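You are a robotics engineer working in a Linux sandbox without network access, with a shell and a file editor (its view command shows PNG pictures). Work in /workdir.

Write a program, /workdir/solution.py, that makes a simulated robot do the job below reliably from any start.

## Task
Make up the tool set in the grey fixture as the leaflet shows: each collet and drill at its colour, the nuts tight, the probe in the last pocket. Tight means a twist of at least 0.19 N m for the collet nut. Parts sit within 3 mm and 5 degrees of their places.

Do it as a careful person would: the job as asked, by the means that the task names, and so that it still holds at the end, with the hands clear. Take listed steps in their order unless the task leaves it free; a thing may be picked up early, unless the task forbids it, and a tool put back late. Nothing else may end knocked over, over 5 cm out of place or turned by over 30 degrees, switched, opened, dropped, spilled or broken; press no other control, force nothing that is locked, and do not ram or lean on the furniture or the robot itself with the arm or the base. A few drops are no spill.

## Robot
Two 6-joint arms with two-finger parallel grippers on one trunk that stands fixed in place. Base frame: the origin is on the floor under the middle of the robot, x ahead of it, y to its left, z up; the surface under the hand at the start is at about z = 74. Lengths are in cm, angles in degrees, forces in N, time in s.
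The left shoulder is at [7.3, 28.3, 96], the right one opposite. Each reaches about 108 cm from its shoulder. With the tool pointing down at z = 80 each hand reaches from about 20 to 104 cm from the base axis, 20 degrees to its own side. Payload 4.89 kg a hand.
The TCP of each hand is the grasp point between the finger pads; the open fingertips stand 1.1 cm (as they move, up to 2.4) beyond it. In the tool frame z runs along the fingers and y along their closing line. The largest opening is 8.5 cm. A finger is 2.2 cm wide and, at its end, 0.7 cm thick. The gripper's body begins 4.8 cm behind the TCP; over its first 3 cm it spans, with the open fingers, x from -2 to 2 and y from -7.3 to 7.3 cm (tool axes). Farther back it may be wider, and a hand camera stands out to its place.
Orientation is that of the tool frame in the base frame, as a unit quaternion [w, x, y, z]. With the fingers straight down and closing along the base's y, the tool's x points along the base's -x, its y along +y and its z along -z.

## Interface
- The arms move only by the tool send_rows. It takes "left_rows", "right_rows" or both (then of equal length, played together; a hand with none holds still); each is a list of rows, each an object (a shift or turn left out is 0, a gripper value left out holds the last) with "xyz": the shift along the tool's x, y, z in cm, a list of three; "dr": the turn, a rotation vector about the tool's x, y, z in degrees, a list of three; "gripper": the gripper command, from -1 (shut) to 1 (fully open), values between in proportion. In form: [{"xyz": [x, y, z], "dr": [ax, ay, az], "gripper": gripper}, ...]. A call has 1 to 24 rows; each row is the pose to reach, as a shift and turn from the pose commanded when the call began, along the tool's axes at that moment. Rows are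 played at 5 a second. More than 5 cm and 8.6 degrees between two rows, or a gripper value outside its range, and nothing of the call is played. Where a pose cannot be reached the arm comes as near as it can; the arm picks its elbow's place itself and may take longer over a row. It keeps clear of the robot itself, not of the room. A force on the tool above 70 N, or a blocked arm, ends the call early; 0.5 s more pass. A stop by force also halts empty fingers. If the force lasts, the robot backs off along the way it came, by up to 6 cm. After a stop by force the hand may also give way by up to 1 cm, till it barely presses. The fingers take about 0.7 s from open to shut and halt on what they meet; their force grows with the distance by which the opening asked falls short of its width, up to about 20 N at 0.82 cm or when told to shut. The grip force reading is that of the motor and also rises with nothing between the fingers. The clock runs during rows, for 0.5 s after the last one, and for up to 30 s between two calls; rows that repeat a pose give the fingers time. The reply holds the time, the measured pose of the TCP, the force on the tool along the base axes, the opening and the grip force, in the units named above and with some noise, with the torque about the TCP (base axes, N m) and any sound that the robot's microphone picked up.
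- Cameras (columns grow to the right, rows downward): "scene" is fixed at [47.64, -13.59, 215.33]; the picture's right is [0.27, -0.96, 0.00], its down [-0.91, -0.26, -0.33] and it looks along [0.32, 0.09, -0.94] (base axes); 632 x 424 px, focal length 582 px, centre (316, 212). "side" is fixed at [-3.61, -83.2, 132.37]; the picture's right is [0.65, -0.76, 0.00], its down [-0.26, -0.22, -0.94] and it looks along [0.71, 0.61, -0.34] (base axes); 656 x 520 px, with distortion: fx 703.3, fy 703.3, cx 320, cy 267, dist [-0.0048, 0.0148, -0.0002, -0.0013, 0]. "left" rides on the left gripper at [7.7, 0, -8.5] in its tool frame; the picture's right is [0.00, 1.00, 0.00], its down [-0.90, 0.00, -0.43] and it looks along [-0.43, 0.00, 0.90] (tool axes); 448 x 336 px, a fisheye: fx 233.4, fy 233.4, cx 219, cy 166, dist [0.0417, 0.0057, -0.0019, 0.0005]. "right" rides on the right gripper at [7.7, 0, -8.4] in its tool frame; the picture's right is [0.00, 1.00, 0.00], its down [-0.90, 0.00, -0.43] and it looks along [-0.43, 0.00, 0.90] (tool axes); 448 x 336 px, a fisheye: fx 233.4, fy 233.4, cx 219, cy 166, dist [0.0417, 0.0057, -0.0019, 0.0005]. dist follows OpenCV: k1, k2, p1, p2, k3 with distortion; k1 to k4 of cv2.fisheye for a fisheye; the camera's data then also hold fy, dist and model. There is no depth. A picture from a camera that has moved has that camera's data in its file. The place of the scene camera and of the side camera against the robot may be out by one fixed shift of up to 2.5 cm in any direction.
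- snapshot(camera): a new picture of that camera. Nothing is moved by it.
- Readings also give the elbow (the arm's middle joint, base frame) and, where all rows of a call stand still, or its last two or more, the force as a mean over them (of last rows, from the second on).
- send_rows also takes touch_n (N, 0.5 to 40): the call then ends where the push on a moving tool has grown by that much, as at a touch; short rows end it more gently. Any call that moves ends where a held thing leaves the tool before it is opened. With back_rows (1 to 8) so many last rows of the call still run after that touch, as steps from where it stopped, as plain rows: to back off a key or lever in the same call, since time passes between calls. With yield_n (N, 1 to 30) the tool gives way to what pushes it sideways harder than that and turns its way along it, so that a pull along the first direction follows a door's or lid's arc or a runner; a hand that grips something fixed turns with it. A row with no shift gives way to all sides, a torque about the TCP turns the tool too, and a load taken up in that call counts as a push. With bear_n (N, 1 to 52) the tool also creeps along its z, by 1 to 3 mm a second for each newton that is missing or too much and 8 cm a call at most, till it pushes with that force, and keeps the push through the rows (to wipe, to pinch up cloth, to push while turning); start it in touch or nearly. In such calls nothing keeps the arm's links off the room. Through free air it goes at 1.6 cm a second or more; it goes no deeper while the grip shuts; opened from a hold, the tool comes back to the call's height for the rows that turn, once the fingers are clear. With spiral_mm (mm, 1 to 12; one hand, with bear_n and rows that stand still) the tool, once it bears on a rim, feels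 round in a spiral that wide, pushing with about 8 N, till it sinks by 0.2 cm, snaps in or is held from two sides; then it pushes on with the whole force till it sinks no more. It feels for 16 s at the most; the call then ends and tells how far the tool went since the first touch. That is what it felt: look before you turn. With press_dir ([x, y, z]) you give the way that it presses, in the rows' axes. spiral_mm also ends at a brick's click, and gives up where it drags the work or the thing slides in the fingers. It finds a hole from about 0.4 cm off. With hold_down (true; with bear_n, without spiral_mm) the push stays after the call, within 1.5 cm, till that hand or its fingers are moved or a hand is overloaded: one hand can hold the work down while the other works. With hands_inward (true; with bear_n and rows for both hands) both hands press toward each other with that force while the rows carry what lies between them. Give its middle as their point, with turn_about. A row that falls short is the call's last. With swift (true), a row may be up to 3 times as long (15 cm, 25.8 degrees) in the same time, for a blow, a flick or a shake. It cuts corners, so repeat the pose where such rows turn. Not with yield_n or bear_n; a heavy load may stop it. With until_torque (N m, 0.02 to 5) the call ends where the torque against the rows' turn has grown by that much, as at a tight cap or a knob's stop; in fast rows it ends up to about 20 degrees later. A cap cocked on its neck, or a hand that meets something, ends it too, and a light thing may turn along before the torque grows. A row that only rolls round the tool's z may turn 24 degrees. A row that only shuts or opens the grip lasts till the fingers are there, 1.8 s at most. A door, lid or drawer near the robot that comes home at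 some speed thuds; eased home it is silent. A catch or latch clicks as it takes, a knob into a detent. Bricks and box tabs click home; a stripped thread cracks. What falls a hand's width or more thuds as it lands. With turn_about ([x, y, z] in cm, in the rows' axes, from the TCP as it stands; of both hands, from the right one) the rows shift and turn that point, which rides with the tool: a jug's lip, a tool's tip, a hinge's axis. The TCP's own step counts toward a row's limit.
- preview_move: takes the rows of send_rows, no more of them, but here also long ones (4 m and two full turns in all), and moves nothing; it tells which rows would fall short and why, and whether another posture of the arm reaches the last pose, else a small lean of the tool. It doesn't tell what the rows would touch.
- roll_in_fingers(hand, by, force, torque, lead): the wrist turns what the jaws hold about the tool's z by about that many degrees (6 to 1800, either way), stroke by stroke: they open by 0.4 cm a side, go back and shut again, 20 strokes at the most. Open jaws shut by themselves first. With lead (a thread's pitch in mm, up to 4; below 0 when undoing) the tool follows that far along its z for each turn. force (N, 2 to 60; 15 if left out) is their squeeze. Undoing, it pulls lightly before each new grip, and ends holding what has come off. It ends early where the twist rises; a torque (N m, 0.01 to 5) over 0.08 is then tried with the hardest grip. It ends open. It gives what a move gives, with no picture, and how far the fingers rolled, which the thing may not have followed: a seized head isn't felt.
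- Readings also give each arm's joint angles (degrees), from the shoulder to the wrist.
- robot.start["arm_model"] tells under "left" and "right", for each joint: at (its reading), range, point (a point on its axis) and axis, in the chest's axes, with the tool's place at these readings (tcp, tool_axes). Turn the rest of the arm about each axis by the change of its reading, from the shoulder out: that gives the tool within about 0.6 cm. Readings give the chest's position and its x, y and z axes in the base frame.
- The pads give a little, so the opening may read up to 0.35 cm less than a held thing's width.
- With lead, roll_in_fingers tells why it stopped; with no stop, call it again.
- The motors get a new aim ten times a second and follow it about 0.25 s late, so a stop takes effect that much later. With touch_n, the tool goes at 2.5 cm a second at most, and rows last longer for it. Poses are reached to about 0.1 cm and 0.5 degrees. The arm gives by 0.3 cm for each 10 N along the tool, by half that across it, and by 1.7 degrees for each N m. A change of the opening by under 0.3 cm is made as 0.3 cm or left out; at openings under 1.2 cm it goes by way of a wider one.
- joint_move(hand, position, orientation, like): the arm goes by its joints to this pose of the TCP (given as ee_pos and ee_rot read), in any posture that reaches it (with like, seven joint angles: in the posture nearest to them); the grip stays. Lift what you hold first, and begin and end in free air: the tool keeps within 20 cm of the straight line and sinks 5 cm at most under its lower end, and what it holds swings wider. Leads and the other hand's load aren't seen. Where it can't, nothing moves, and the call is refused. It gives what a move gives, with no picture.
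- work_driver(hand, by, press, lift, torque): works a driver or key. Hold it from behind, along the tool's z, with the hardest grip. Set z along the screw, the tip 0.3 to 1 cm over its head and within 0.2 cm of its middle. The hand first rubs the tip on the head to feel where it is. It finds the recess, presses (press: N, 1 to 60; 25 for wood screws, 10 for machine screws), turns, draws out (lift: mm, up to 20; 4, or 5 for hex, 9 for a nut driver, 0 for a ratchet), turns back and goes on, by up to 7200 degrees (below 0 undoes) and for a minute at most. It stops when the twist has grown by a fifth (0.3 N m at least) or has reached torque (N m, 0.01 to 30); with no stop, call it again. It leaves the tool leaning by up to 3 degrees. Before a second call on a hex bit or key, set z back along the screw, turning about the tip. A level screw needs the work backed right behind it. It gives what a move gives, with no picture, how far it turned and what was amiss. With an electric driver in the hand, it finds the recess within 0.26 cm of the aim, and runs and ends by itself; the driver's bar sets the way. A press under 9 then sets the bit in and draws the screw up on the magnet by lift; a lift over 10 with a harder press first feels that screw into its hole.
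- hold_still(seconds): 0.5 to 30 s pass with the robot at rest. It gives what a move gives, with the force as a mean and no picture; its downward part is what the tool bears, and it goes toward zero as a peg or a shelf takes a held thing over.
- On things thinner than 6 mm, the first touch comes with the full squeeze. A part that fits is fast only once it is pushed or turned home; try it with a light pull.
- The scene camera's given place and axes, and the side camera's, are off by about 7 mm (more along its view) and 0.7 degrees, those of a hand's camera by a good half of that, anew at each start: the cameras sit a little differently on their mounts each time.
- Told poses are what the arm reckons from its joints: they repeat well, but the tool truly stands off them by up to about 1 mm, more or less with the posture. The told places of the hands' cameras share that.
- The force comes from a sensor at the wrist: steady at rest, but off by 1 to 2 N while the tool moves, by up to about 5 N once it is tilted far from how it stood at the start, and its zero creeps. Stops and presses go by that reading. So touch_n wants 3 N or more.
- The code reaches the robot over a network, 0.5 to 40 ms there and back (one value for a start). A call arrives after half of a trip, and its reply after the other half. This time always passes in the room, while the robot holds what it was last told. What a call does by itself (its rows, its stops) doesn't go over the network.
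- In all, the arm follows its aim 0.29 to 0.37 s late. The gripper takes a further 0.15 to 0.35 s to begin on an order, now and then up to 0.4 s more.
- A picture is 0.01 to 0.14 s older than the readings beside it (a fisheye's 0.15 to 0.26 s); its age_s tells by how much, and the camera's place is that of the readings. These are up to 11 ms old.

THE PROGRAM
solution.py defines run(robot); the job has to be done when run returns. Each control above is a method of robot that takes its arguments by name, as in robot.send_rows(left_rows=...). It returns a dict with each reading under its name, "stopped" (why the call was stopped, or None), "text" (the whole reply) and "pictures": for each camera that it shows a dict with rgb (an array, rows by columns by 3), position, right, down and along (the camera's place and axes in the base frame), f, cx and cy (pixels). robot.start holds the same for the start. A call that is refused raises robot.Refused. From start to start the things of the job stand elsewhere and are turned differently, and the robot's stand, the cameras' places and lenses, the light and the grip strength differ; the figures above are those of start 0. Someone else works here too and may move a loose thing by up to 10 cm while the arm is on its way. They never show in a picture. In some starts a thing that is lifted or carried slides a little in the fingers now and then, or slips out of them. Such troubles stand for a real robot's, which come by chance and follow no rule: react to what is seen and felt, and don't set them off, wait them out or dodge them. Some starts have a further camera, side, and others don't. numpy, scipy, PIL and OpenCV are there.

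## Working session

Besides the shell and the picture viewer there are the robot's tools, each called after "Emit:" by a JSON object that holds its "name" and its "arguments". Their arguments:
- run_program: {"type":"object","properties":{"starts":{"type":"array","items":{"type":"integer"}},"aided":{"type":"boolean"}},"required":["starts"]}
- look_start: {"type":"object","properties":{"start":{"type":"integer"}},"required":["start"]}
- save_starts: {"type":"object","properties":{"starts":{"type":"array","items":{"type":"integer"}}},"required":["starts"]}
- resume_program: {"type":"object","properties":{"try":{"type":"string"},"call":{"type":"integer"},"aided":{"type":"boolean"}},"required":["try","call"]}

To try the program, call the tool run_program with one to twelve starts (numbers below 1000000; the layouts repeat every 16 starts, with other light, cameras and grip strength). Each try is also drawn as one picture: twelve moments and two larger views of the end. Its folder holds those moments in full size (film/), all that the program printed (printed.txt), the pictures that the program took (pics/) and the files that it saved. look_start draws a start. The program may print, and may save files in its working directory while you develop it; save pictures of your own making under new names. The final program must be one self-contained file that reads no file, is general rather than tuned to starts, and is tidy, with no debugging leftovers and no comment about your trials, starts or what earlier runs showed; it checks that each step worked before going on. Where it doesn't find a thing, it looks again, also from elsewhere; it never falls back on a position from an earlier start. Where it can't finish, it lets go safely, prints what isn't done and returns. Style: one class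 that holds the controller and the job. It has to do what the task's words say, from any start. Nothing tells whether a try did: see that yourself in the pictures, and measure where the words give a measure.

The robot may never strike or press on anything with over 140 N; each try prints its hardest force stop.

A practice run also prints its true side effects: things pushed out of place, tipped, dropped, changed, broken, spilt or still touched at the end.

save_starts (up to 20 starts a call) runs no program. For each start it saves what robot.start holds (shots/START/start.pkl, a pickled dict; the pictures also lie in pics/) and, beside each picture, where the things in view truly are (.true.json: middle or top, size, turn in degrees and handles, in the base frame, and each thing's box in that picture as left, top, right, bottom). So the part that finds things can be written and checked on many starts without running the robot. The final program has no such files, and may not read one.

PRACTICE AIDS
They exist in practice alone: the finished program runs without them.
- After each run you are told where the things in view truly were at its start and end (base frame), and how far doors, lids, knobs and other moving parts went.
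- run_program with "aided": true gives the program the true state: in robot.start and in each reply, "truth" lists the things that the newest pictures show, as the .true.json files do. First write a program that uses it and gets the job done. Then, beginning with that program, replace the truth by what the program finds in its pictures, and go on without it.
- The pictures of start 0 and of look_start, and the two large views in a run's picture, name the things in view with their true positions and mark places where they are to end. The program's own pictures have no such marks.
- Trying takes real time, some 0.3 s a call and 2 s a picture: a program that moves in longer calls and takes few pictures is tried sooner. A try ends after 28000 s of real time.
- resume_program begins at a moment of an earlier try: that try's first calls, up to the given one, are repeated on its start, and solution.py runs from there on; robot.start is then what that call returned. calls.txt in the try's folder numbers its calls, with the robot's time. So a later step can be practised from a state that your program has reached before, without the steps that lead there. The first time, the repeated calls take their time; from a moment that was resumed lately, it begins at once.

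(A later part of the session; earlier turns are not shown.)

```bash
cd /workdir; cat dev/src/d3_grips.py dev/src/e_motion.py
```

```text
# ------------------------------------------------------------------------------------ grips

PITCHES = np.r_[20:60:5.0, 60:151:15.0]
HOVER = 0.2  # how far a part is lifted to be dragged
BUDGE = 4.0  # how far a stand may be slid out of the way
SHARES = np.r_[0, 0.03, np.linspace(0.07, 1, 14)]  # where along a slide it is checked


def grips(width, sites, depths, liked, merit=0.0, skew=0.0, corner=0.0, pitches=PITCHES, ends=(-9, 30)):
    """Ways to hold a part where it is that wide, as its poses in the tool frame.

    The pads take it at one of the sites along its axis, at one of the depths beyond the TCP and that far
    toward the corner of theirs that reaches furthest round it. The pitch is the angle between the fingers
    and the axis; below 0 the camera is on the side of the part's foot. A part that lies askew between the
    pads spans more, and the pads turn it straight. Between its ends the pads have to reach past the axis.
    """
    site, depth, pitch = grid(sites, depths, np.r_[-pitches, pitches])
    rot = turn(np.outer(180 - pitch, Y)) @ turn(skew * X)
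    pos = np.outer(depth, UP) + np.outer(corner * np.sign(pitch * (90 - np.abs(pitch))), X) - site[:, None] * rot[:, :, 2]
    tip = (np.linspace(-1.1, 1.1, 9)[:, None] * X + finger_tip(width) * UP - pos[:, None]) * [1, 0, 1]
    axis = unit(rot[:, None, :, 2] * [1, 0, 1])
    along, past = dot(tip, axis) / np.cos(np.radians(skew)), dot(tip, np.cross(axis, Y)) * np.sign(pitch)[:, None]
    reach = np.where((along > ends[0]) & (along < ends[1]), past, 0).max(1)
    merit = (merit - 0.01 * np.abs(np.abs(pitch) - abs(liked)) - 0.3 * (liked < 0) * (pitch > 0) - 0.02 * abs(skew)
             - 0.1 * np.abs(site - sites[0]) - 0.3 * np.abs(depth - depths[0]) + np.minimum(reach - 0.6, 0)
             - 0.03 * abs(skew) * (np.minimum(site - ends[0], ends[1] - site) < 1))
    sin, cos = heading(abs(skew))[1::-1]
    span = min((width + 2.2 * sin) / cos, (ends[1] + 0.3) * sin + width * cos)
    return one_of(Record(rot=rot, pos=pos, pitch=pitch, merit=merit), reach > 0.14, width=width, span=span)


@lru_cache(maxsize=None)
def firm_grips(family, radius):
    """The grips in which a part can be carried."""
    return {"holder": [grips(4.6, [8.2, 7.6], [1.3, 0.7, 1.7], 45)],
            "probe": [grips(4.0, [10.1, 10.6], [1.3, 0.7, 1.7], 45), grips(4.6, [8.3], [1.3, 0.7, 1.7], 90, -0.8)],
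            "collet": [grips(2.44, [2.8, 1.6], [1.7, 2.0], 30)],
            "drill": [grips(2 * radius, [7.0], [1.2, 1.9, 2.58 - radius, 2.86 - radius], -40)],
            "nut": [grips(4.15, [1.5, 0.8], [1.5, 1.8], -35)]}[family]


@lru_cache(maxsize=None)
def weak_grips(family, radius, length):
    """The grips that will do to drag a lying part out of a tight spot."""
    shank = [(4.6, [7.9, 8.3]), (2.95, [5.4]), (2.35, [3.4]), (2.0, [2.6]), (1.1, [0.4, -0.2])]
    zones = {"holder": [*shank, (3.16, [10.2, 11.3, 12.0, 12.6])], "probe": [*shank, (4.0, [10.2, 11.5, 12.8])],
             "collet": [(2.44, [2.8]), (2.05, [0.4])], "drill": [(2 * radius, [0.5, 4.0, 8.0])], "nut": [(4.15, [1.1])]}
    pads = [(radius - 0.14, 0)] if family == "drill" else [(0.7, 0), (0.25, 0.85)]
    shapes = [(*zone, skew) for zone in zones[family] for skew in (0, -12, 12, -24, 24, -32, 32)]
    shapes += [(2 * radius, [length / 2], skew) for skew in (-50, 50, -68, 68, 86) if length < 4]
    options = [grips(width, sites, [finger_tip(width) - cover], 90, -0.05 * abs(sites[0] - 8), skew, corner,
                     np.arange(42.0, 139, 6), (0.25, length - 0.3))
               for width, sites, skew in shapes for cover, corner in pads]
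    return [grip for grip in options if len(grip.pos)]


def turning_grip(kind):
    """The grip for a part that stands at its station."""
    width, site, depth = {"holder": (3.16, 10.6, 1.3), "probe": (4.0, 11.2, 1.3), "collet": (2.44, 3.6, 1.8),
                          "drill": (2 * kind.radius, 7.5, 1.5), "nut": (4.15, 1.3, 1.6)}[kind.family]
    return grips(width, [site], [depth], 35)


def feeling_grip(kind):
    """The way to hold the lower edges of the fingertips 1 cm over the top of an upright part."""
    width, top = {"holder": (2.5, 12.4), "probe": (1.3, 14.6), "collet": (1.3, 3.5), "drill": (0.0, kind.length),
                  "nut": (2.5, 2.25)}[kind.family]
    return grips(width, [top + 1], [finger_tip(width)], 35, corner=-1.1)


def shoving_poses(thing, site, way):
    """Poses of the shut hand just behind a lying part, from which the fingertips would push it that way at the site.

    Returns them with their merits.
    """
    shares, angles = [0, 1.0, 1.82] if thing.kind.radius > 1 else [0], np.arange(0, 360, 22.5)
    share, aside, tilt, bearing, roll = grid(shares, [0, 0.8, -0.8], np.radians(np.arange(5, 66, 10)), angles, angles)
    rot = frame(np.sin(tilt)[:, None] * heading(bearing) - np.cos(tilt)[:, None] * UP, X) @ yaw(roll)
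    fingers = hand_spheres(0.0)[hand_spheres(0.0)[:, 2] > -2]
    points, pos = fingers[:, :3] @ np.swapaxes(rot, -1, -2), site - finger_tip(0) * rot[:, :, 2]
    pos += np.outer(aside, np.cross(UP, way))
    pos[:, 2] = skin_of(thing)[:, 2].min() + np.maximum(share * thing.kind.radius, 0.2) - (points[..., 2] - fingers[:, 3]).min(1)

    def gap(index, ahead):
        return (distance_to(thing, points[index] + pos[index, None] + ahead * way) - fingers[:, 3]).min(1)

    near = every = np.arange(len(pos))
    while len(near := near[gap(near, 0) < 0.25]):
        pos[near] -= 0.2 * way
    biting = gap(every, 0.9) < -0.12
    return pos[biting], rot[biting], -0.5 * np.abs(aside[biting]) - 0.2 * share[biting]


def stand_poses(stand):
    """Tool poses whose pads take a stand by its long sides, and how wide it is."""
    length, width, height = 2 * stand.kind.boxes[0, 1]
    site, pitch, side = grid(np.linspace(-1, 1, 11) * (length / 2 - 1.5), np.radians(np.arange(-60, 61, 15)), (1, -1))
    rot = stand.rot @ frame(np.outer(np.sin(pitch), X) - np.outer(np.cos(pitch), UP), np.outer(side, X))
    tip = np.outer(site, stand.rot[:, 0]) + np.outer(np.maximum(height - 1.2, 0.35 + 1.1 * np.abs(np.sin(pitch))), UP)
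    return stand.pos + tip - finger_tip(width) * rot[:, :, 2], rot, width


def tool_poses(thing, held_pos, held_rot, roll):
    """Where the tool is when it holds the thing so, rolled by that much about the thing's axis."""
    rot = thing.rot @ yaw(roll) @ np.swapaxes(held_rot, -1, -2)
    return thing.pos - apply(rot, held_pos), rot


def gripped(thing, pos, rot):
    """The thing's pose in the frame of a tool that shuts on it there. It gives way to the pads on the level,
    and they turn it straight unless they meet it end to end.
    """
    site = (pos + 1.6 * rot[:, 2] - thing.pos) @ thing.rot[:, 2]
    level = (rot[:, 1] * [1, 1, 0]) @ rot
    point, axis = (thing.pos + site * thing.rot[:, 2] - pos) @ rot, thing.rot[:, 2] @ rot
    point, axis = point - point[1] / level[1] * level, unit(axis - (abs(axis[1]) < 0.7) * axis[1] / level[1] * level)
    return Record(kind=thing.kind, pos=point - site * axis, rot=frame(axis, np.cross(Y, axis)))


def placed(load, pos, rot):
    """Where a load is when the tool is at that pose."""
    return Record(kind=load.kind, pos=pos + rot @ load.pos, rot=rot @ load.rot)


def slid(thing, slides, share, pos, rot):
    """Where a pose that rides with the thing is after a share of the slides."""
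    spin, middle = yaw(share * slides.angle), middle_of(thing)
    return middle + apply(spin, pos - middle) + np.expand_dims(share, -1) * slides.shift + HOVER * UP, spin @ rot


def one_of(options, index, **facts):
    """The chosen rows out of a record of columns."""
    return Record(**{**{name: column[index] for name, column in vars(options).items()}, **facts})


# -------------------------------------------------------------------------------------- job

# Heights of a part's foot above the table: at its place, where it is let go, the highest at which it counts
# as being in its hole, and from where it is lowered.
HEIGHTS = {"holder": (0.8, 1.6, 4.0, 10.0), "probe": (0.8, 1.6, 4.0, 10.0), "collet": (10.75, 11.85, 12.7, 15.5),
           "drill": (9.6, 9.6, 10.6, 16.6), "nut": (12.2, 12.5, 14.0, 22.0)}
SEATED = 0.28  # how far above its place a part may be felt
EASY = 0.6  # the score from which a grip has room to spare
ATTEMPTS = 8  # at one step
ROUNDS = 2  # through the steps
THREAD = 0.15  # pitch
TIGHT = 0.19  # the twist that a nut has to take

# Where to try for a hole, along and across the plane of the finger pads, the likeliest first.
TAPS = sorted(itertools.product(0.16 * np.arange(-3, 4), (0, 0.14, -0.14)), key=lambda tap: np.hypot(tap[0], 2 * tap[1]))

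# Views of the left half of the table, as (eye, target, heading of the picture's top) from the fixture.
SURVEY = [((-24, 8, 30), (-6, 6, 2), 180), ((-20, 26, 33), (-14, 26, 0), 180), ((-20, 46, 34), (-12, 46, 0), 180),
          ((-6, 28, 32), (0, 14, 4), 120), ((2, 42, 34), (6, 42, 0), 60), ((1, 24, 34), (4, 22, 0), 30),
          ((3, 8, 34), (4, 6, 4), 30), ((-14, 6, 33), (-14, 6, 0), 30)]


class Trouble(Exception):
    """A step did not go as it should."""


def need(condition, complaint):
    if not condition:
        raise Trouble(complaint)


def best_of(plans):
    """The plan with the highest score, or None if there is none."""
    return max(filter(None, plans), key=lambda plan: plan.score, default=None)


def hand_for(pos):
    return "left" if pos[1] > 0 else "right"


def above_place(part):
    return part.pos[2] - TABLE - HEIGHTS[part.kind.family][0]


class ToolSetJob:
    """The controller and the job."""

    def __init__(self, robot):
        self.robot = robot
        self.reading = robot.start
        self.aim = {hand: self.pose(hand) for hand in SIDE}
        self.opening = dict.fromkeys(SIDE, OPEN)
        self.mount = {hand: np.zeros(6) for hand in SIDE}
        self.load = dict.fromkeys(SIDE)
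        self.things = []
        self.views = []
        self.fixture = None
        self.stations = []
        self.to_do = []
        self.step = None
        self.unsure = True
        self.overview = None
        self.way_out = None
        self.at_work = None
        self.mishaps = []
        self.budged = []
        self.random = np.random.default_rng(0)

    # ------------------------------------------------------------------------------- moving

    def pose(self, hand):
        w, x, y, z = self.reading[f"{hand}_ee_rot"]
        return np.array(self.reading[f"{hand}_ee_pos"], float), Rotation.from_quat([x, y, z, w]).as_matrix()

    def play(self, hand, positions, rotations, opening=None, **options):
        """Send the poses as rows. Returns why the arm stopped early, or None."""
        extra = {} if opening is None else {"gripper": float(np.clip(2 * opening / OPEN - 1, -1, 1))}
        for first in range(0, len(positions), 24):
            pos, rot = positions[first:first + 24], rotations[first:first + 24]
            shifts, turns = (pos - self.aim[hand][0]) @ self.aim[hand][1], turn_between(self.aim[hand][1], rot)
            rows = [{"xyz": xyz.tolist(), "dr": dr.tolist(), **extra} for xyz, dr in zip(shifts, turns)]
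            self.reading = self.robot.send_rows(**{f"{hand}_rows": rows}, **options)
            if self.reading["stopped"]:
                self.aim[hand] = self.pose(hand)
                return self.reading["stopped"]
            self.aim[hand] = pos[-1], rot[-1]
        return None

    def glide(self, hand, pos, rot=None, step=1.5, **options):
        """Move in a straight line and come to rest. Returns why the arm stopped early, or None."""
        start, axes = self.aim[hand]
        spin = np.zeros(3) if rot is None else turn_between(axes, rot)
        count = int(max(norm(pos - start) / step, norm(spin) / 8)) + 1
        shares = np.r_[np.arange(1, count + 1) / count, 1, 1][:, None]
        return self.play(hand, start + shares * (pos - start), axes @ turn(shares * spin), **options)

    def set_grip(self, hand, opening):
        """Open or shut the fingers. Returns the opening that they reach."""
        self.play(hand, *(part[None] for part in self.aim[hand]), opening=opening)
        self.opening[hand] = self.reading[f"{hand}_grip_width"]
        return self.opening[hand]

    def clearance(self, hand, pos, rot, opening, load=None, ignore=(), also=()):
        """For each tool pose, the room that the arm, the hand and what it holds have around them."""
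        spheres = hand_spheres(round(float(opening), 1))
        if load is not None:
            spheres = np.r_[spheres, np.pad(skin_of(load), ((0, 0), (0, 1)))]
        links = arm_shape(hand, arm_joints(hand, pos, rot)[0])[2]
        points = np.concatenate([spheres[:, :3] @ np.swapaxes(rot, -1, -2) + pos[:, None], links], 1)
        return self.room(points, np.r_[spheres[:, 3], np.full(links.shape[1], 6.0)], ignore, also)

    def room(self, points, radii, ignore=(), also=()):
        """The least distance from each row of spheres to the table and the things on it."""
        radii = np.broadcast_to(radii, points.shape[1])
        least = (points[..., 2] - radii - TABLE + 0.1).min(-1, initial=FAR)
        lows, highs = points.min(0, initial=1e3) - radii[:, None], points.max(0, initial=-1e3) + radii[:, None]
        for thing in without(self.things, [*ignore, *also]) + list(also):
            low, high = bounds(thing)
            near = np.flatnonzero((np.maximum(low - highs, lows - high) < FAR).all(-1))
            if len(near):
                least = np.minimum(least, (distance_to(thing, points[:, near]) - radii[near]).min(-1))
        return least

    def exits(self, hand, pos, rot):
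        """Clear, straight ways up from a pose, as joint angles."""
        home, ways = unit((shoulder(hand) - pos) * [1, 1, 0]), [arm_joints(hand, pos[None], rot)[0]]
        for rise, back in itertools.product((5, 11, 19), (0, 0.7)):
            places = pos + np.linspace(0, rise, rise + 1)[:, None] * (UP + back * home)
            joints, fine = arm_joints(hand, places, rot)
            if fine[1:].all() and np.abs(np.diff(joints, axis=0)).max() < 20:
                room = self.clearance(hand, places, np.tile(rot, (rise + 1, 1, 1)), self.opening[hand], self.load[hand])
                if room.min() > min(room[0], 1.0) - 0.15:
                    ways.append(joints)
        return ways

    def route(self, hand, pos, rot):
        """Rows that take the hand to the pose without coming near anything, or None."""
        routes = [(one, other, []) for one in self.exits(hand, *self.aim[hand]) for other in self.exits(hand, pos, rot)]
        routes.sort(key=lambda way: norm(np.diff(np.r_[way[0], way[1][::-1]], axis=0) * [2, 2, 1.5, 0.6, 0.6, 0.3]).sum())
        for index in self.random.integers(len(routes), size=150):
            one, other, _ = routes[index]
            detour = (one[-1] + other[-1]) / 2 + self.random.normal([0, -15, 10, 0, 0, 0], [10, 12, 15, 30, 20, 50])
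            routes.append((one, other, [np.clip(detour, *JOINT_RANGE)]))
        for one, other, detour in routes:
            stops = [one[-1], *detour, other[-1]]
            legs = [np.linspace(a, b, int(np.abs((b - a) * [3, 3, 2, 1, 1, 0.6]).max() / 3) + 2) for a, b in zip(stops, stops[1:])]
            places, axes, _ = arm_shape(hand, np.concatenate(legs))
            steps = norm(np.diff(places, axis=0)) + 0.15 * norm(turn_between(axes[:-1], axes[1:]))
            gone = np.r_[0, np.cumsum(steps)]
            room = self.clearance(hand, places, axes, self.opening[hand], self.load[hand])
            wanted = np.minimum(np.minimum(room[0] + 0.15 * gone, room[-1] + 0.15 * (gone[-1] - gone)), 2.6) - 0.2
            floor = np.minimum(places[0, 2] + norm((places - places[0])[:, :2]),
                               places[-1, 2] + norm((places - places[-1])[:, :2]))
            if (room >= wanted).all() and (places[:, 2] > np.minimum(floor - 4, TABLE + 15)).all():
                rows = [self.paced(hand, leg) for leg in (one, *legs, other[::-1]) if len(leg) > 1]
                return arm_shape(hand, np.concatenate(rows))[:2]
        return None

    @staticmethod
    def paced(hand, joints):
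        """As few of the joint angles along a leg as the limits of a row allow."""
        places, axes, _ = arm_shape(hand, joints)
        cost = np.maximum.reduce([norm(np.diff(places, axis=0)) / 4.4, norm(turn_between(axes[:-1], axes[1:])) / 8,
                                  np.abs(np.diff(joints, axis=0)).max(1) / 10])
        cost = np.r_[0, np.cumsum(cost + 1e-9)]
        marks = np.linspace(0, cost[-1], int(cost[-1]) + 2)[1:]
        return np.stack([np.interp(marks, cost, column) for column in joints.T], 1)

    def travel(self, hand, pos, rot):
        """Go to the pose through free air and come to rest there."""
        for other in SIDE:
            if other != hand:
                self.park(other)
        return self.go(hand, pos, rot)

    def go(self, hand, pos, rot):
        rows = self.route(hand, pos, rot)
        if rows is None:
            return False
        stopped = self.play(hand, *(np.concatenate([column, column[[-1] * 3]]) for column in rows))
        self.aim[hand] = self.pose(hand)
        return not stopped and norm(self.aim[hand][0] - pos) < 1.0

    def park(self, hand):
        place = np.array([52.0, 68.0 * SIDE[hand], 110.0])
        if norm(self.aim[hand][0] - place) > 3:
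            self.go(hand, place, frame(-UP, heading(180.0 + 30 * SIDE[hand])))

    # ------------------------------------------------------------------------------ looking

    def blocks(self):
        return [thing for thing in self.things if thing.kind.boxes is not None and thing.kind.paint != PLAIN]

    def snap(self, hand):
        picture = self.robot.snapshot(camera=hand)["pictures"][hand]
        view = make_view(picture, hand, self.reading[f"{hand}_grip_width"])
        remount(view, self.mount[hand])
        shade(view, self.blocks())
        return view

    def look(self, hand, target, eye, top=None):
        """Take a picture of the target from as near to the eye as the hand gets; top is the way its top should face."""
        back, rise, roll = grid([0, 2, 4, 7, 10, 14, 19, 25], [0, 2.5, 5, 9, 14], np.arange(0, 360, 15.0))
        eyes = eye + back[:, None] * unit((shoulder(hand) - eye) * [1, 1, 0]) + rise[:, None] * UP
        axes = frame(target - eyes, X + 0.01 * Y) @ yaw(roll) @ turn([-10, 0, 0])
        rot = axes @ LENS_AXES.T
        pos = eyes - rot @ LENS
        joints, fine = arm_joints(hand, pos, rot)
        cost = back + 1.2 * rise + 0.02 * np.abs(joints - arm_joints(hand, *self.aim[hand])[0]).max(1)
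        if top is not None:
            cost += 6 * (1 - dot(unit(rot[:, :, 0] * [1, 1, 0]), top))
        choices = np.flatnonzero(fine)
        choices = choices[self.clearance(hand, pos[choices], rot[choices], self.opening[hand]) > 2.0]
        for choice in choices[np.argsort(cost[choices])][:3]:
            if self.travel(hand, pos[choice], rot[choice]):
                return self.snap(hand)
        return None

    def look_around(self, hand, target, bearings, elevation, distance=17.0):
        """Views of the target from the bearings, which count from the side of the hand's shoulder."""
        home = np.degrees(np.arctan2(*(shoulder(hand) - target)[1::-1]))
        ways = heading(home + np.array(bearings, float))
        slope = np.radians(elevation)
        views = [self.look(hand, target, target + distance * (np.cos(slope) * way + np.sin(slope) * UP), -way * np.sign(elevation - 50))
                 for way in ways]
        return [view for view in views if view is not None]

    def sweep(self, around, scatter):
        """Views of the whole table, taken from above all that may stand on it."""
        self.clear_hands()
        known, views = self.things, []
        self.things = [unseen(around + 5 * X, (80, 200, 20.5)), unseen(around + 30 * X, (40, 200, 26))]
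        try:
            for hand, side in SIDE.items():
                self.set_grip(hand, OPEN)
                for eye, target, top in SURVEY:
                    eye = np.add(eye, [*self.random.uniform(-scatter, scatter, 2), 0])
                    views.append(self.look(hand, around + np.multiply(target, [1, side, 1]), around + eye * [1, side, 1],
                                           heading(side * (top + self.random.normal(0, 8 * scatter)))))
        finally:
            self.things = known
        return [view for view in views if view is not None]

    def clear_hands(self):
        for hand in sorted(SIDE, key=lambda hand: -self.aim[hand][0][0]):
            self.park(hand)

    def find_fixture(self, scatter):
        """Find the fixture, calibrate the hand cameras on it and read which pocket is for which colour."""
        self.things = [unseen(np.array([120, 0, TABLE]), (130, 300, 20.5))]
        self.clear_hands()
        scene = make_view(self.robot.snapshot(camera="scene")["pictures"]["scene"], None, OPEN)
        rough = next(Overview([scene], [60, -70], [125, 70]).guesses(rest_poses(FIXTURE)[0]), None)
        need(rough, "the scene camera doesn't show the fixture")
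        views = self.sweep(rough.pos, scatter)
        guess = next(Overview(views, rough.pos - [15, 35, 0], rough.pos + [15, 35, 0]).guesses(rest_poses(FIXTURE)[0]), None)
        need(guess, "the hand cameras don't show the fixture")
        fits = [Record(**vars(guess)) for _ in SIDE]
        for hand, fixture in zip(SIDE, fits):
            own = [view for view in views if view.hand == hand]
            need(len(own) > 3, "too few views of the fixture")
            fit(fixture, own, freedom(fixture, 1, 2), (1.5, 1, 0.7, 0.5, 0.3, 0.2, 0.2, 0.2), self.mount[hand])
        fixture = Record(kind=FIXTURE, pos=(fits[0].pos + fits[1].pos) / 2, rot=frame(UP, fits[0].rot[:, 0] + fits[1].rot[:, 0]))
        need(belief(fixture, views) > 0.65, "the fixture doesn't look as it should")
        pockets = POCKETS @ fixture.rot.T + fixture.pos
        labels = pockets[:, None] + np.array([(x, y, 0) for x in (-3.4, 3.4) for y in (-1, 0, 1)]) @ fixture.rot.T
        shown = np.sum([[np.clip(likeness(view, paint, project(view, labels)), 0, 1).sum(1) for paint in COLOURS.values()]
                        for view in views], axis=0)
        order = max(itertools.permutations(range(5)), key=lambda order: shown[range(4), order[:4]].sum())
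        self.stations = [Record(name=name, pos=pockets[index] - 7.5 * UP, parts=[])
                         for name, index in zip([*COLOURS, "last"], order)]
        self.fixture, self.views = fixture, views

    def loose(self, *kinds):
        return without([thing for thing in self.things if any(thing.kind is kind for kind in kinds)],
                       [part for station in self.stations for part in station.parts])

    def missing(self, kinds):
        return [kind for kind in kinds if sum(thing.kind is kind for thing in self.things) < kind.count]

    def take_stock(self):
        """List anew what the views show on the table, and look at the drills from the side."""
        low, high = self.fixture.pos - [38, 70, 0], self.fixture.pos + [30, 70, 0]
        earlier, self.overview = self.loose(*PARTS, *STANDS), Overview(self.views, low, high)
        self.things = [self.fixture, *(part for station in self.stations for part in station.parts)]
        self.things += search(STANDS, self.overview, self.things, earlier)
        self.things.append(find_leaflet(self.overview) or unseen(self.fixture.pos + 31 * X, (40, 60, 28)))
        for view in self.views:
            shade(view, self.blocks())
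        self.overview = Overview(self.views, low, high)
        self.things += search(self.missing(without(PARTS, DRILLS.values())), self.overview, self.things, earlier)
        known = list(self.things)
        for block in self.loose(BLOCK) if self.missing(DRILLS.values()) else ():
            self.things.append(unseen(block.pos, (17, 2, 11.2), block.rot))
            self.overview.near = self.look_around(hand_for(block.pos), block.pos + 5 * UP, (-35, 0, 35), 42, 21)
        self.things = known
        self.things += search(self.missing(DRILLS.values()), self.overview, known, earlier)
        self.overview.edges.clear()

    def rummage(self, site):
        """Look closely at a place where something went wrong. Parts may lean there or lie on other things."""
        site = np.r_[site[:2], TABLE]
        self.things.append(unseen(site, (14, 14, 14)))
        views = [self.look(hand_for(site), site + 3 * UP, site + 28 * UP + 11 * way) for way in heading(np.arange(0, 360, 60.0))]
        views = [view for view in views if view is not None]
        self.things.pop()
        doubted = [part for part in self.loose(*PARTS) if norm(middle_of(part) - site) < 14 and belief(part, views) < 0.5
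                   and self.lift_for(part) < 3]
        self.things = without(self.things, doubted)
        overview = Overview(views, site - 15, site + 15)
        overview.table = 1
        for part in search(self.missing(PARTS), overview, self.things, doubted, any_poses):
            self.set_down(part)
            self.things.append(part)

    def survey(self):
        """Find every thing. While some are missing, add views from other places."""
        for scatter in (0, 7, 9):
            if self.fixture is None:
                self.find_fixture(scatter + 3 * self.random.random() * bool(self.things))
            else:
                self.views = self.views * (scatter > 0) + self.sweep(self.fixture.pos, scatter)
            self.take_stock()
            sites = [pos for pos, _ in self.mishaps[:-4:-1]] + ([self.step[0].pos] if self.step else [])
            for count, site in enumerate(sites):
                if count + scatter == 0 or self.missing(PARTS) and all(norm((site - other)[:2]) > 5 for other in sites[:count]):
                    self.rummage(site)
            for part in self.loose(*PARTS):
                self.set_down(part)
            if not self.missing(PARTS + STANDS):
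                return

    def set_down(self, thing):
        """Correct a part's height and lean by what it must be resting on."""
        kind = thing.kind
        if abs(thing.rot[2, 2]) > 0.96 and kind.length < 11:
            thing.pos, thing.rot = middle_of(thing), frame(np.sign(thing.rot[2, 2]) * UP, X)
            thing.pos = thing.pos - thing.rot @ kind.middle
        floors = [TABLE]
        for block in self.blocks():
            if distance_to(block, middle_of(thing) * [1, 1, 0] + (TABLE + 0.5) * UP) < 0:
                floors = [TABLE + block.kind.length, *(TABLE + hole[2] for hole in block.kind.holes)]
        drops = skin_of(thing)[:, 2].min() - np.array(floors)
        if np.abs(drops).min() < 0.5:
            thing.pos = thing.pos - drops[np.abs(drops).argmin()] * UP

    def refind(self, thing, views):
        """Fit a resting part closely to fresh views. Returns whether they show it about where it was."""
        if not views:
            return False
        modes = [[*0.3 * X, 0, 0, 0], [*0.3 * Y, 0, 0, 0]]
        if abs(thing.rot[2, 2]) < 0.999 and len(views) > 1:
            fit(thing, views, freedom(thing, 0.5, 5), (0.7, 0.6, 0.5, 0.3, 0.2))
            self.set_down(thing)
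        if abs(thing.rot[2, 2]) < 0.7:
            modes.append([0, 0, 0, *4 * UP])
        fit(thing, views, modes, (0.5, 0.3, 0.2, 0.12, 0.12))
        return belief(thing, views) > 0.25

    def refind_blocks(self, part, views):
        """Follow the loose blocks next to a part, which may have been nudged."""
        for block in self.loose(*STANDS):
            if views and distance_to(block, middle_of(part)) < part.kind.length / 2 + 4:
                moved = Record(**vars(block))
                fit(moved, views, freedom(block, 0.7, 4), (1.5, 1, 0.7, 0.5, 0.3, 0.2))
                if belief(moved, views) > belief(block, views) + 0.15:
                    block.pos, block.rot = moved.pos, moved.rot
```

```bash
cd /workdir; cat dev/src/f_plan.py
```

```text
    # ----------------------------------------------------------------------------- planning

    def access(self, hand, thing, pos, rot, width, rise, gaps=(1.1, 0.5), least=0.2):
        """Rate tool poses on the thing: the open hand has to get there and the shut hand to rise from there.

        Returns for each pose a score, which is -inf if it won't do, the opening and the way out.
        """
        score, opening, way = np.full(len(pos), -np.inf), np.zeros(len(pos)), np.zeros((len(pos), 3))
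        joints, fine = arm_joints(hand, pos, rot)
        raised, also = arm_joints(hand, pos + rise * UP, rot)
        ease = 0.02 * np.minimum(np.minimum(joints[:, 2], raised[:, 2]) - 35, 0)
        for place, axes in self.mishaps:
            ease -= 0.6 * (norm(pos - place) < 3) * np.clip(np.einsum("nij,ij->n", rot, axes) - 2.7, 0, 1) / 0.3
        able = np.flatnonzero(fine & also & (rot[:, 2, 2] < -0.1) & (np.abs(joints - raised).max(1) < 60))
        spheres = hand_spheres(round(width + 0.3, 1))
        able = able[self.room(spheres[::9, :3] @ np.swapaxes(rot[able], -1, -2) + pos[able, None], spheres[::9, 3], [thing]) > least - 0.2]
        points = spheres[:, :3] @ np.swapaxes(rot[able], -1, -2) + pos[able, None]
        able = able[(distance_to(thing, points) - spheres[:, 3]).min(-1) > -0.08]
        shut = np.full(len(pos), FAR)
        for height in (0, rise / 3, rise) if rise > 0.5 else (0,):
            shut[able] = np.minimum(shut[able], self.clearance(hand, pos[able] + height * UP, rot[able], width, ignore=[thing]))
            able = able[shut[able] > least]
        upward = unit(UP - rot[:, 2, 1, None] * rot[:, :, 1])
        for gap, out in itertools.product(gaps, (-rot[:, :, 2], upward)):
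            wide, room = min(width + 2 * gap, OPEN), np.full(len(pos), -FAR)
            left = able[arm_joints(hand, pos[able] + STAND_OFF * out[able], rot[able])[1]]
            room[left] = FAR
            for back in (0, 1.2, 2.5, 4, STAND_OFF):
                room[left] = np.minimum(room[left], self.clearance(hand, pos[left] + back * out[left], rot[left], wide, also=[thing]))
                left = left[room[left] > (least if back < STAND_OFF else 0.2)]
            rating = ease + np.minimum(shut, 0.5) + np.minimum(room, 0.8) + 0.1 * gap - 0.02 * (out is upward)
            rating += 8 * np.minimum(room - 0.2, 0)
            left = left[rating[left] > score[left]]
            score[left], opening[left], way[left] = rating[left], wide, out[left]
        return score, opening, way

    def holds(self, hand, thing, grip, rise, among=None, least=0.2):
        """For each way of the grip, the best tool pose on the thing with its score, opening and way out."""
        count, rolls = len(grip.pos), np.arange(0, 360, 7.5 if least > 0 else 5)
        index, roll = grid(np.arange(count), rolls)
        pos, rot = tool_poses(thing, grip.pos[index], grip.rot[index], roll)
        if among is not None:
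            pos[~among[index]] = 0
        score, opening, way = self.access(hand, thing, pos, rot, grip.span, rise, least=least)
        if abs(thing.rot[2, 2]) < 0.7:
            score -= 0.8 * np.abs(rot[:, 2, 1])
        else:
            score += 0.15 * dot(unit(rot[:, :, 2] * [1, 1, 0]), unit(thing.pos - shoulder(hand)))
        best = score.reshape(count, -1).argmax(1) + len(rolls) * np.arange(count)
        return Record(score=score[best], pos=pos[best], rot=rot[best], opening=opening[best], way=way[best])

    def lift_for(self, thing):
        """How far a part has to rise to come free."""
        tops = [block.pos[2] + block.kind.length for block in self.blocks() if distance_to(block, thing.pos + 0.2 * UP) < 0]
        return max([2.0, *(top - thing.pos[2] + 1.0 for top in tops)])

    def transfer(self, thing, goal, rise, hands=SIDE):
        """The best way to take the part and to put it at the goal in the same grip, or None."""
        plans = []
        for hand, grip in itertools.product(hands, firm_grips(thing.kind.family, thing.kind.radius)):
            take = self.holds(hand, thing, grip, self.lift_for(thing))
            give = self.holds(hand, goal, grip, rise, np.isfinite(take.score))
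            score = take.score + give.score + grip.merit - 0.01 * norm(thing.pos - goal.pos)
            best = score.argmax()
            if np.isfinite(score[best]):
                plans.append(one_of(take, best, hand=hand, thing=thing, grip=grip, score=score[best]))
        return best_of(plans)

    def best_grip(self, thing):
        """How well the part can be lifted at best, and by which hand."""
        options = []
        for hand, grip in itertools.product(SIDE, firm_grips(thing.kind.family, thing.kind.radius)):
            score = self.holds(hand, thing, grip, self.lift_for(thing)).score
            options.append(((score - 0.004 * np.abs(np.abs(grip.pitch) - 90)).max(), hand))
        return max(options)

    def handiest(self, things):
        """The part that can be lifted best, after its score and the hand."""
        return max(((*self.best_grip(thing), thing) for thing in things), key=lambda option: option[0], default=(-np.inf, None, None))

    def inland(self, points):
        """How far the points are from the edge of the table as it was seen."""
        overview = self.overview
        cells = np.clip((points - overview.corner)[..., :2] / PITCH, 0, np.array(overview.shape) - 1).astype(int)
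        table = np.pad(overview.table[1:-1, 1:-1], 1).astype(np.uint8)
        return PITCH * cv2.distanceTransform(table, cv2.DIST_L2, 3)[cells[..., 0], cells[..., 1]]

    def free_spots(self, thing, goal):
        """Poses lying on the bare table with room around them, the handiest for the goal first."""
        kind = thing.kind
        x, y, angle = grid(np.arange(-30, 12, 3.0), np.arange(-66, 67, 3.0), np.arange(0, 360, 20.0))
        middles = self.fixture.pos + np.c_[x, y, np.full(len(x), kind.radius)]
        axes = heading(angle)
        line = middles[:, None] + np.linspace(-0.5, 0.5, 5)[:, None] * kind.length * axes[:, None]
        room = np.min([np.minimum(distance_to(other, line), distance_to(other, line + 2 * FAR * UP)).min(1)
                       for other in without(self.things, [thing])], axis=0)
        home = np.where(middles[:, 1:2] > goal.pos[1], shoulder("left"), shoulder("right")) - middles
        cost = (0.02 * norm(middles - middle_of(thing)) + 0.02 * norm(middles - goal.pos) + 0.03 * np.abs(norm(home) - 80)
                - dot(axes, unit(home)) - 0.35 * np.minimum(room - kind.radius, 5))
        fine = np.flatnonzero((self.inland(line).min(1) > 6) & (room > kind.radius + 2))
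        cost = cost[fine] + 0.1 * self.random.random(len(fine))
        for _ in range(min(30, len(fine))):
            best = fine[cost.argmin()]
            alike = np.exp(-(norm(middles[fine] - middles[best]) / 20) ** 2) * (1 + axes[fine] @ axes[best])
            cost += 0.2 * alike + 9 * (fine == best)
            rot = frame(axes[best], UP)
            yield Record(kind=kind, rot=rot, pos=middles[best] - rot @ kind.middle)

    def clear_slides(self, thing, start, slides, ignore, gain=0.05):
        """Those of the slides that take a part from the start pose against nothing, and gain that much room per cm."""
        least = self.room(skin_of(thing) + np.outer([0, HOVER], UP)[:, None], 0, [thing]).min() - 0.15
        for share in SHARES:
            pos, rot = slid(thing, slides, share, start.pos, start.rot)
            room = self.room(thing.kind.skin @ np.swapaxes(rot, -1, -2) + pos[:, None], 0, ignore)
            slides = one_of(slides, room > np.minimum(least + gain * share * norm(slides.shift), 0.15))
        return slides

    def rated(self, thing, slides):
        """The best of the slides of a lying part over the table, rated by how handy they leave it."""
        kind = thing.kind
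        ends = [slid(thing, slides, 1, thing.pos + end * kind.length * thing.rot[:, 2], thing.rot)[0] for end in (0.2, 0.7)]
        slides = one_of(slides, np.minimum(*map(self.inland, ends)) > 4)
        grip, handy = firm_grips(kind.family, kind.radius)[0], np.full(len(slides.angle), -2 * FAR)
        lying = Record(pos=thing.pos, rot=frame(thing.rot[:, 2], UP))
        for hand, pitch, roll in itertools.product(SIDE, (-135, -105, -75, -45, 45, 75, 105, 135), (-15, 15)):
            index = np.argmax(grip.pitch == pitch)
            pos, rot = slid(thing, slides, 1, *tool_poses(lying, grip.pos[index], grip.rot[index], roll + 180.0 * (pitch < 0)))
            joints, fine = arm_joints(hand, pos, rot)
            room = self.clearance(hand, pos[fine], rot[fine], grip.width + 3, ignore=[thing])
            handy[fine] = np.maximum(handy[fine], np.minimum(room, 0.8) + 0.03 * np.minimum(joints[fine, 2] - 40, 0))
        pos, rot = slid(thing, slides, 1, thing.pos, thing.rot)
        axis = pos[:, None] + np.linspace(0, kind.length, 7)[:, None] * rot[:, None, :, 2]
        room = np.min([distance_to(other, axis) for other in without(self.things, [thing])], axis=0)
        slides.rating = 2 * handy + 0.5 * np.minimum(room, 5).mean(1) - 0.04 * norm(slides.shift) - 0.008 * np.abs(slides.angle)
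        return one_of(slides, np.argsort(-slides.rating)[:300])

    def drag_for(self, thing, hands=SIDE):
        """The best weak grip on a lying part together with the slide to give it, or None."""
        axis, steps = unit(thing.rot[:, 2] * [1, 1, 0]), np.array([0, 1, 2, 4, 6, 9, 12, -1, -2, -4, -6, -9, -12])
        along, across, angle = grid(np.arange(-18, 19, 2.0), steps, 6.0 * steps)
        slides = Record(shift=np.outer(along, axis) + np.outer(across, np.cross(UP, axis)), angle=angle)
        slides = one_of(slides, norm(slides.shift) + 0.1 * np.abs(angle) > 1.5)
        slides, plans = self.rated(thing, self.clear_slides(thing, thing, slides, [thing])), []
        for hand, grip in itertools.product(hands, weak_grips(thing.kind.family, thing.kind.radius, thing.kind.length)):
            take = self.holds(hand, thing, grip, HOVER, least=-0.15)
            take.score += grip.merit
            plans += [one_of(take, index, hand=hand, thing=thing, grip=grip, slide=None)
                      for index in np.argsort(-take.score)[:8:3] if np.isfinite(take.score[index])]
        for plan in sorted(plans, key=lambda plan: -plan.score)[:40]:
            straightened = placed(gripped(thing, plan.pos, plan.rot), plan.pos, plan.rot)
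            left = self.clear_slides(thing, straightened, self.within_reach(plan, slides, [thing]), [thing, *self.blocks()])
            if len(left.rating):
                plan.slide, plan.score = one_of(left, 0), plan.score + left.rating[0]
        return best_of(plan for plan in plans if plan.slide)

    def within_reach(self, plan, slides, riding):
        """Those of the slides that the hand can make in the planned grip, and then let go and leave."""
        least = min(0.2, self.clearance(plan.hand, plan.pos[None], plan.rot[None], plan.opening)[0] - 0.05)
        for share, back in [(1, STAND_OFF), (1, 3), (1, 0), *((share, 0) for share in SHARES[1:-1])]:
            pos, rot = slid(plan.thing, slides, share, plan.pos + back * plan.way, plan.rot)
            room = self.clearance(plan.hand, pos, rot, plan.opening if share == 1 else plan.grip.span, ignore=riding)
            slides = one_of(slides, arm_joints(plan.hand, pos, rot)[1] & (room > least))
        return slides

    def budge_for(self, stand, part):
        """The best grip on a loose stand together with a short slide that takes it off a part, or None."""
        if distance_to(stand, skin_of(part)).min() > 4 or any(norm(stand.pos - pos) < BUDGE + 1 for pos in self.budged):
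            return None
        riding = [stand, *(other for other in self.loose(*PARTS) if distance_to(stand, other.pos - 0.2 * UP) < 0)]
        x, y, angle = grid(np.arange(-4, 4.1, 0.8), np.arange(-4, 4.1, 0.8), np.arange(-12.0, 13, 6))
        slides = one_of(Record(shift=np.outer(x, X) + np.outer(y, Y), angle=angle), np.hypot(x, y) <= BUDGE)
        slides, plans = self.clear_slides(stand, stand, slides, riding), []
        pos, rot = slid(stand, slides, 1, stand.pos, stand.rot)
        gaps = distance_to(part, stand.kind.skin @ np.swapaxes(rot, -1, -2) + pos[:, None]).min(1, initial=RIM)
        slides.rating = gaps - distance_to(part, skin_of(stand)).min() - 0.06 * np.abs(slides.angle)
        slides = one_of(slides, np.argsort(-slides.rating)[:(slides.rating > 1).sum()])
        pos, rot, width = stand_poses(stand)
        for hand in SIDE:
            score, opening, way = self.access(hand, stand, pos, rot, width, 0)
            for index in np.argsort(-score)[:min(12, np.isfinite(score).sum())]:
                plan = Record(hand=hand, thing=stand, part=part, grip=Record(span=width), pos=pos[index], rot=rot[index],
                              opening=opening[index], way=way[index])
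                left = self.within_reach(plan, slides, riding)
                if len(left.rating):
                    plans.append(Record(**vars(plan), slide=one_of(left, 0), score=score[index] + left.rating[0]))
        return best_of(plans)

    def shove_for(self, thing, hands=SIDE):
        """The best way to shove a lying part with the shut fingertips: along its axis, across it or round. Or None."""
        kind, axis, plans = thing.kind, unit(thing.rot[:, 2] * [1, 1, 0]), []
        side, centre = np.cross(UP, axis), middle_of(thing) + (kind is HOLDER) * 1.6 * axis
        lines = [(0, angle) for angle in (0, 90, 180, 270)]
        lines += [(end, sense * (90 + np.sign(end) * slant)) for end in (-0.46, 0.42) for sense in (1, -1) for slant in (0, 60) if kind.length > 4]
        for share, angle in lines:
            along, across, lengths = *heading(angle)[:2], np.array([1.5, 3, 5, 8, 12, 17][:4 if share else 6])
            way, swing = along * axis + across * side, np.degrees(np.arctan(np.sign(share) * across * lengths / kind.length))
            slides = Record(shift=np.outer(lengths, way - bool(share) * across / 2 * side), angle=swing, length=lengths)
            slides = self.rated(thing, self.clear_slides(thing, thing, slides, [thing], -0.1))
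            pos, rot, merit = shoving_poses(thing, middle_of(thing) + share * kind.length * axis if share else centre, way)
            for hand in hands if len(slides.length) else ():
                score, _, out = self.access(hand, thing, pos, rot, 0.0, 0, gaps=(0,), least=0.1)
                score += merit + 0.2 * self.random.random(len(score))
                able, gone = np.argsort(-score)[:min(300, np.isfinite(score).sum())], 0
                for index in np.argsort(slides.length):
                    for gone in np.arange(gone + 1, slides.length[index] + 1.5):
                        able = able[arm_joints(hand, pos[able] + gone * way, rot[able])[1]]
                        able = able[self.clearance(hand, pos[able] + gone * way, rot[able], 0, ignore=[thing]) > 0.1]
                    plans += [Record(hand=hand, thing=thing, pos=pos[best], rot=rot[best], way=out[best], slide=one_of(slides, index),
                                     push=(slides.length[index] + 0.4) * way, score=score[best] + slides.rating[index] - 3)
                              for best in able[:1]]
        return best_of(plans)

    def stroke_for(self, thing, grip):
        """The longest clockwise turn that a hand can give an upright part: the hand, its poses and its way out."""
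        rolls, strokes = np.arange(360, 0, -7.5), []
        index, roll = grid(np.flatnonzero(np.abs(grip.pitch) < 56), rolls)
        pos, rot = tool_poses(thing, grip.pos[index], grip.rot[index], roll)
        stack = [other for other in self.things if norm((other.pos - thing.pos)[:2]) < 1 and other.kind.boxes is None]
        for hand in SIDE:
            score, _, way = self.access(hand, thing, pos, rot, grip.width, 0.5, gaps=(0.6,))
            able = np.flatnonzero(score > 0.6)
            score[able[self.clearance(hand, pos[able], rot[able], grip.width + 1.2, ignore=stack) < 0.7]] = -np.inf
            for first in np.flatnonzero(score > 0.6):
                line = first - first % len(rolls) + (first + np.arange(21)) % len(rolls)
                line = line[:np.argmin(np.r_[score[line] > 0.6, False])]
                rating = 0.1 * len(line) + score[line].mean() + grip.merit[index[first]]
                strokes.append((rating, Record(hand=hand, width=grip.width, pos=pos[line], rot=rot[line], way=way[line])))
        need(strokes, f"no room to turn the {thing.kind.name}")
        return max(strokes, key=lambda stroke: stroke[0])[1]
```

```bash
cd /workdir; sed -n 1,240p dev/src/g_job.py
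```

```text
    # ----------------------------------------------------------------------------- handling

    def close_views(self, hand, thing):
        self.set_grip(hand, OPEN)
        side_on = thing.kind.family == "drill" and thing.rot[2, 2] > 0.7
        target = thing.pos + thing.rot[:, 2] * (thing.kind.length / 2 if thing.kind.length < 11 else 7.9)
        return self.look_around(hand, target, self.random.uniform(-12, 12) + np.array([-45, 45]), 40 if side_on else 62)

    def inspect(self, hand, thing):
        """Measure a part, and the loose blocks next to it, with the hand that is to work on it. Returns the views."""
        views, self.at_work = self.close_views(hand, thing), (middle_of(thing), np.eye(3))
        self.refind_blocks(thing, views)
        need(self.refind(thing, views), f"the {thing.kind.name} isn't where it was")
        return views

    def reach_in(self, hand, pos, way, name):
        """Go straight from the stand-off to a grip."""
        self.way_out, self.at_work = (hand, way, self.opening[hand]), (pos, self.aim[hand][1])
        need(not self.glide(hand, pos, step=0.5, touch_n=6), f"the fingers met something at the {name}")

    def back_out(self):
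        """Open the hand that reached in, and draw it back."""
        (hand, way, opening), self.way_out = self.way_out, None
        self.set_grip(hand, opening)
        self.glide(hand, self.aim[hand][0] + STAND_OFF * way)

    def pick(self, plan, views):
        """Grip a part as planned, after a last look to see that it is still there."""
        hand, thing, before = plan.hand, plan.thing, Record(**vars(plan.thing))
        for doubted in (False, True):
            self.set_grip(hand, plan.opening)
            need(self.travel(hand, plan.pos + STAND_OFF * plan.way, plan.rot), f"no way to the {thing.kind.name}")
            view = self.snap(hand)
            if doubted or self.refind(Record(**vars(thing)), [view]):
                break
            views = self.inspect(hand, thing)
        self.refind(thing, [*views, view])
        need(norm(middle_of(thing) - middle_of(before)) < 0.6, f"the {thing.kind.name} has moved")
        change = thing.rot @ before.rot.T
        pos, rot = thing.pos + change @ (plan.pos - before.pos), change @ plan.rot
        self.glide(hand, pos + (STAND_OFF - 1) * plan.way, rot)
        self.reach_in(hand, pos, plan.way, thing.kind.name)
        width = self.set_grip(hand, 0)
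        need(0.15 < width < plan.grip.span + 0.5, f"the fingers missed the {thing.kind.name}")
        self.load[hand] = Record(**vars(gripped(thing, *self.pose(hand))), width=width, thing=thing, home=Record(**vars(thing)))
        self.things = without(self.things, [thing])

    def lift(self, plan, views):
        rise = self.lift_for(plan.thing)
        self.pick(plan, views)
        need(self.load[plan.hand].width > plan.grip.width - 0.7, f"the fingers took the {plan.thing.kind.name} at the wrong place")
        need(not self.glide(plan.hand, self.aim[plan.hand][0] + rise * UP), f"the {plan.thing.kind.name} didn't come up")
        self.way_out = None

    def held(self, hand):
        """The part in the hand, where it is now."""
        return placed(self.load[hand], *self.pose(hand))

    def holding(self, hand):
        return self.load[hand] is not None and abs(self.reading[f"{hand}_grip_width"] - self.load[hand].width) < 0.4

    def feel_load(self, hand):
        if not self.holding(hand):
            self.at_work = middle_of(self.held(hand)), np.eye(3)
            raise Trouble(f"the {self.load[hand].kind.name} slipped out")

    def check_load(self, hand):
        """See and feel whether the part is still in the hand. Returns whether it has slid or turned there."""
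        self.feel_load(hand)
        load, (pos, rot) = self.load[hand], self.pose(hand)
        moved = moved_in_hand(self.held(hand), self.snap(hand), pos + 1.4 * rot[:, 2], rot[:, 1])
        if moved:
            load.pos, load.rot = (moved.pos - pos) @ rot, rot.T @ moved.rot
        return bool(moved)

    def giving(self, hand, goal, rise):
        """The best tool pose for putting the held part at the goal, or None."""
        load = self.load[hand]
        give = one_of(self.holds(hand, goal, Record(pos=load.pos[None], rot=load.rot[None], span=load.width), rise), 0)
        return give if np.isfinite(give.score) else None

    def carry(self, hand, goal, rise):
        """Bring the held part over the goal. Returns the plan for putting it there."""
        for _ in range(3):
            give = self.giving(hand, goal, rise)
            need(give, f"the {goal.kind.name} can't be put down as it is held")
            arrived = self.travel(hand, give.pos + rise * UP, give.rot)
            self.feel_load(hand)
            need(arrived, f"no way with the {goal.kind.name}")
            if not self.check_load(hand):
                break
        return give

    def release(self, hand, way, opening):
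        """Let go and draw back. Returns the part where it was let go."""
        thing, now = self.load[hand].thing, self.held(hand)
        thing.pos, thing.rot = now.pos, now.rot
        self.things.append(thing)
        self.load[hand], self.way_out = None, (hand, way, opening)
        self.back_out()
        return thing

    def lower(self, hand, goal, rise):
        """Lower the held part into a hole, tapping around for it where it meets the rim. Returns the part, let go."""
        give, (_, loose, within, _) = self.carry(hand, goal, rise), HEIGHTS[goal.kind.family]
        for tap in TAPS:
            across = unit(give.rot[:, 1] * [1, 1, 0])
            pos = give.pos + tap[0] * np.cross(UP, across) + tap[1] * across
            self.at_work = goal.pos, np.eye(3)
            self.glide(hand, pos + rise * UP)
            self.feel_load(hand)
            self.glide(hand, pos, step=0.4, touch_n=4 if goal.kind.length < 11 else 7)
            self.feel_load(hand)
            if self.pose(hand)[0][2] - pos[2] < within - loose:
                return self.release(hand, give.way, give.opening)
            self.glide(hand, pos + rise * UP)
            if self.check_load(hand):
                give = self.carry(hand, goal, rise)
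        raise Trouble(f"the {goal.kind.name} didn't go in")

    def lay_down(self, hand, spot):
        """Put the held part on a spot of the table, or back into its hole."""
        if self.lift_for(spot) > 3.0:
            return self.set_down(self.lower(hand, spot, self.lift_for(spot)))
        give = self.carry(hand, spot, 3.0)
        self.glide(hand, give.pos - 0.3 * UP, step=0.4, touch_n=3)
        self.feel_load(hand)
        return self.set_down(self.release(hand, give.way, give.opening))

    def stage(self, hand, thing, goal, rise):
        """Lay a part down on a free spot, if possible one from where it can go to the goal."""
        views, options = self.inspect(hand, thing), []
        for spot in self.free_spots(thing, goal):
            if plan := self.transfer(thing, spot, 3.0, [hand]):
                options.append((plan, spot))
                if self.transfer(spot, goal, rise):
                    options.reverse()
                    break
        need(options, f"no spot to lay the {thing.kind.name} down")
        self.lift(options[0][0], views)
        self.lay_down(hand, options[0][1])

    def slide(self, plan, views):
        """Grip a thing and slide it over the table as planned."""
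        hand = plan.hand
        self.pick(plan, views)
        shares = np.r_[np.linspace(0, 1, int(max(norm(plan.slide.shift) / 0.5, abs(plan.slide.angle) / 3)) + 2), 1]
        pos, rot = slid(plan.thing, plan.slide, shares, *self.aim[hand])
        self.play(hand, pos, rot, touch_n=15)
        self.glide(hand, self.aim[hand][0] - 1.5 * UP, step=0.3, touch_n=3)
        self.release(hand, self.aim[hand][1] @ plan.rot.T @ plan.way, plan.opening)

    def drag(self, hand, thing):
        """Slide a lying part out of a tight spot."""
        views = self.inspect(hand, thing)
        plan = self.drag_for(thing, [hand])
        need(plan, f"no grip on the {thing.kind.name}")
        self.slide(plan, views)
        self.set_down(thing)
        self.follow(hand, thing)

    def budge(self, plan):
        """Slide a stand a little way off a part that it hems in, and look at everything anew."""
        views = self.inspect(plan.hand, plan.thing)
        self.budged.append(plan.thing.pos)
        self.mishaps.append((middle_of(plan.part), np.eye(3)))
        self.slide(plan, views)
        self.survey()

    def shove(self, hand, thing):
        """Push a lying part that can't be gripped with the shut fingertips."""
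        self.inspect(hand, thing)
        plan = self.shove_for(thing, [hand])
        need(plan, f"no room to shove the {thing.kind.name}")
        self.set_grip(hand, 0)
        need(self.travel(hand, plan.pos + STAND_OFF * plan.way, plan.rot), f"no way to the {thing.kind.name}")
        self.at_work = plan.pos, plan.rot
        self.glide(hand, plan.pos, step=0.4, touch_n=4)
        self.glide(hand, self.aim[hand][0] + plan.push, step=0.4, touch_n=12)
        self.glide(hand, self.aim[hand][0] - 0.4 * unit(plan.push) + 0.3 * UP)
        self.glide(hand, self.aim[hand][0] + STAND_OFF * plan.way, step=0.5, touch_n=10)
        self.mishaps.append(self.at_work)
        thing.pos, thing.rot = slid(thing, plan.slide, 1, thing.pos - HOVER * UP, thing.rot)
        self.follow(hand, thing)

    def follow(self, hand, thing):
        """See where a part has come to rest after a slide."""
        try:
            self.inspect(hand, thing)
        except Trouble:
            self.things = without(self.things, [thing])
            self.rummage(middle_of(thing))
            need(not self.missing([thing.kind]), f"the {thing.kind.name} has rolled away")

    def make_handy(self, things, goal, rise, stubborn=False):
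        """Move one of the parts to where it is easier to take, or else a long part that hems them in.

        Where there is no decent drag, or the parts are stubborn after some, a stand makes way if one can.
        """
        score, hand, thing = self.handiest(things)
        if score < EASY:
            lying = [thing for thing in things if abs(thing.rot[2, 2]) < 0.5]
            drag = best_of(map(self.drag_for, lying))
            ease = drag.score if drag else -np.inf
            skins = np.concatenate([skin_of(thing) for thing in things])
            beside = self.handiest([other for other in without(self.loose(HOLDER, PROBE), things)
                                    if distance_to(other, skins).min() < 2.5])
            if beside[0] > EASY and ease <= 1:
                score, hand, thing = beside
            elif drag and (ease > -2 and not stubborn or np.isfinite(score)):
                return self.drag(drag.hand, drag.thing)
            elif not np.isfinite(score):
                if plan := best_of(self.budge_for(stand, part) for stand in self.loose(*STANDS) for part in things):
                    return self.budge(plan)
                if plan := drag if ease > -2 else best_of([drag, *map(self.shove_for, lying)]):
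                    return (self.drag if plan is drag else self.shove)(plan.hand, plan.thing)
        need(np.isfinite(score), f"no grip on the {things[0].kind.name}")
        return self.stage(hand, thing, Record(**{**vars(goal), "kind": thing.kind}), rise)

    # -------------------------------------------------------------------------------- steps

    @staticmethod
    def goal_at(station, kind):
        """Where a part is let go at its station, and by how much it is lowered to there."""
        _, loose, _, high = HEIGHTS[kind.family]
        return Record(kind=kind, pos=station.pos + loose * UP, rot=np.eye(3)), high - loose

    def clear_out(self):
        """While the fixture is empty, get the long parts out of the tight spots around it.

        In front of the fixture the probe can wait: the parts around it are gone when its turn comes.
        """
        filled = unseen(self.fixture.pos, (4.6, 37, 20), self.fixture.rot)
        for _ in range(20):
            things = self.loose(HOLDER) + [probe for probe in self.loose(PROBE) if middle_of(probe)[0] > filled.pos[0] - 6]
            self.things.append(filled)
            cramped = [thing for thing in things if self.best_grip(thing)[0] < EASY]
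            self.things.pop()
            if not cramped:
```

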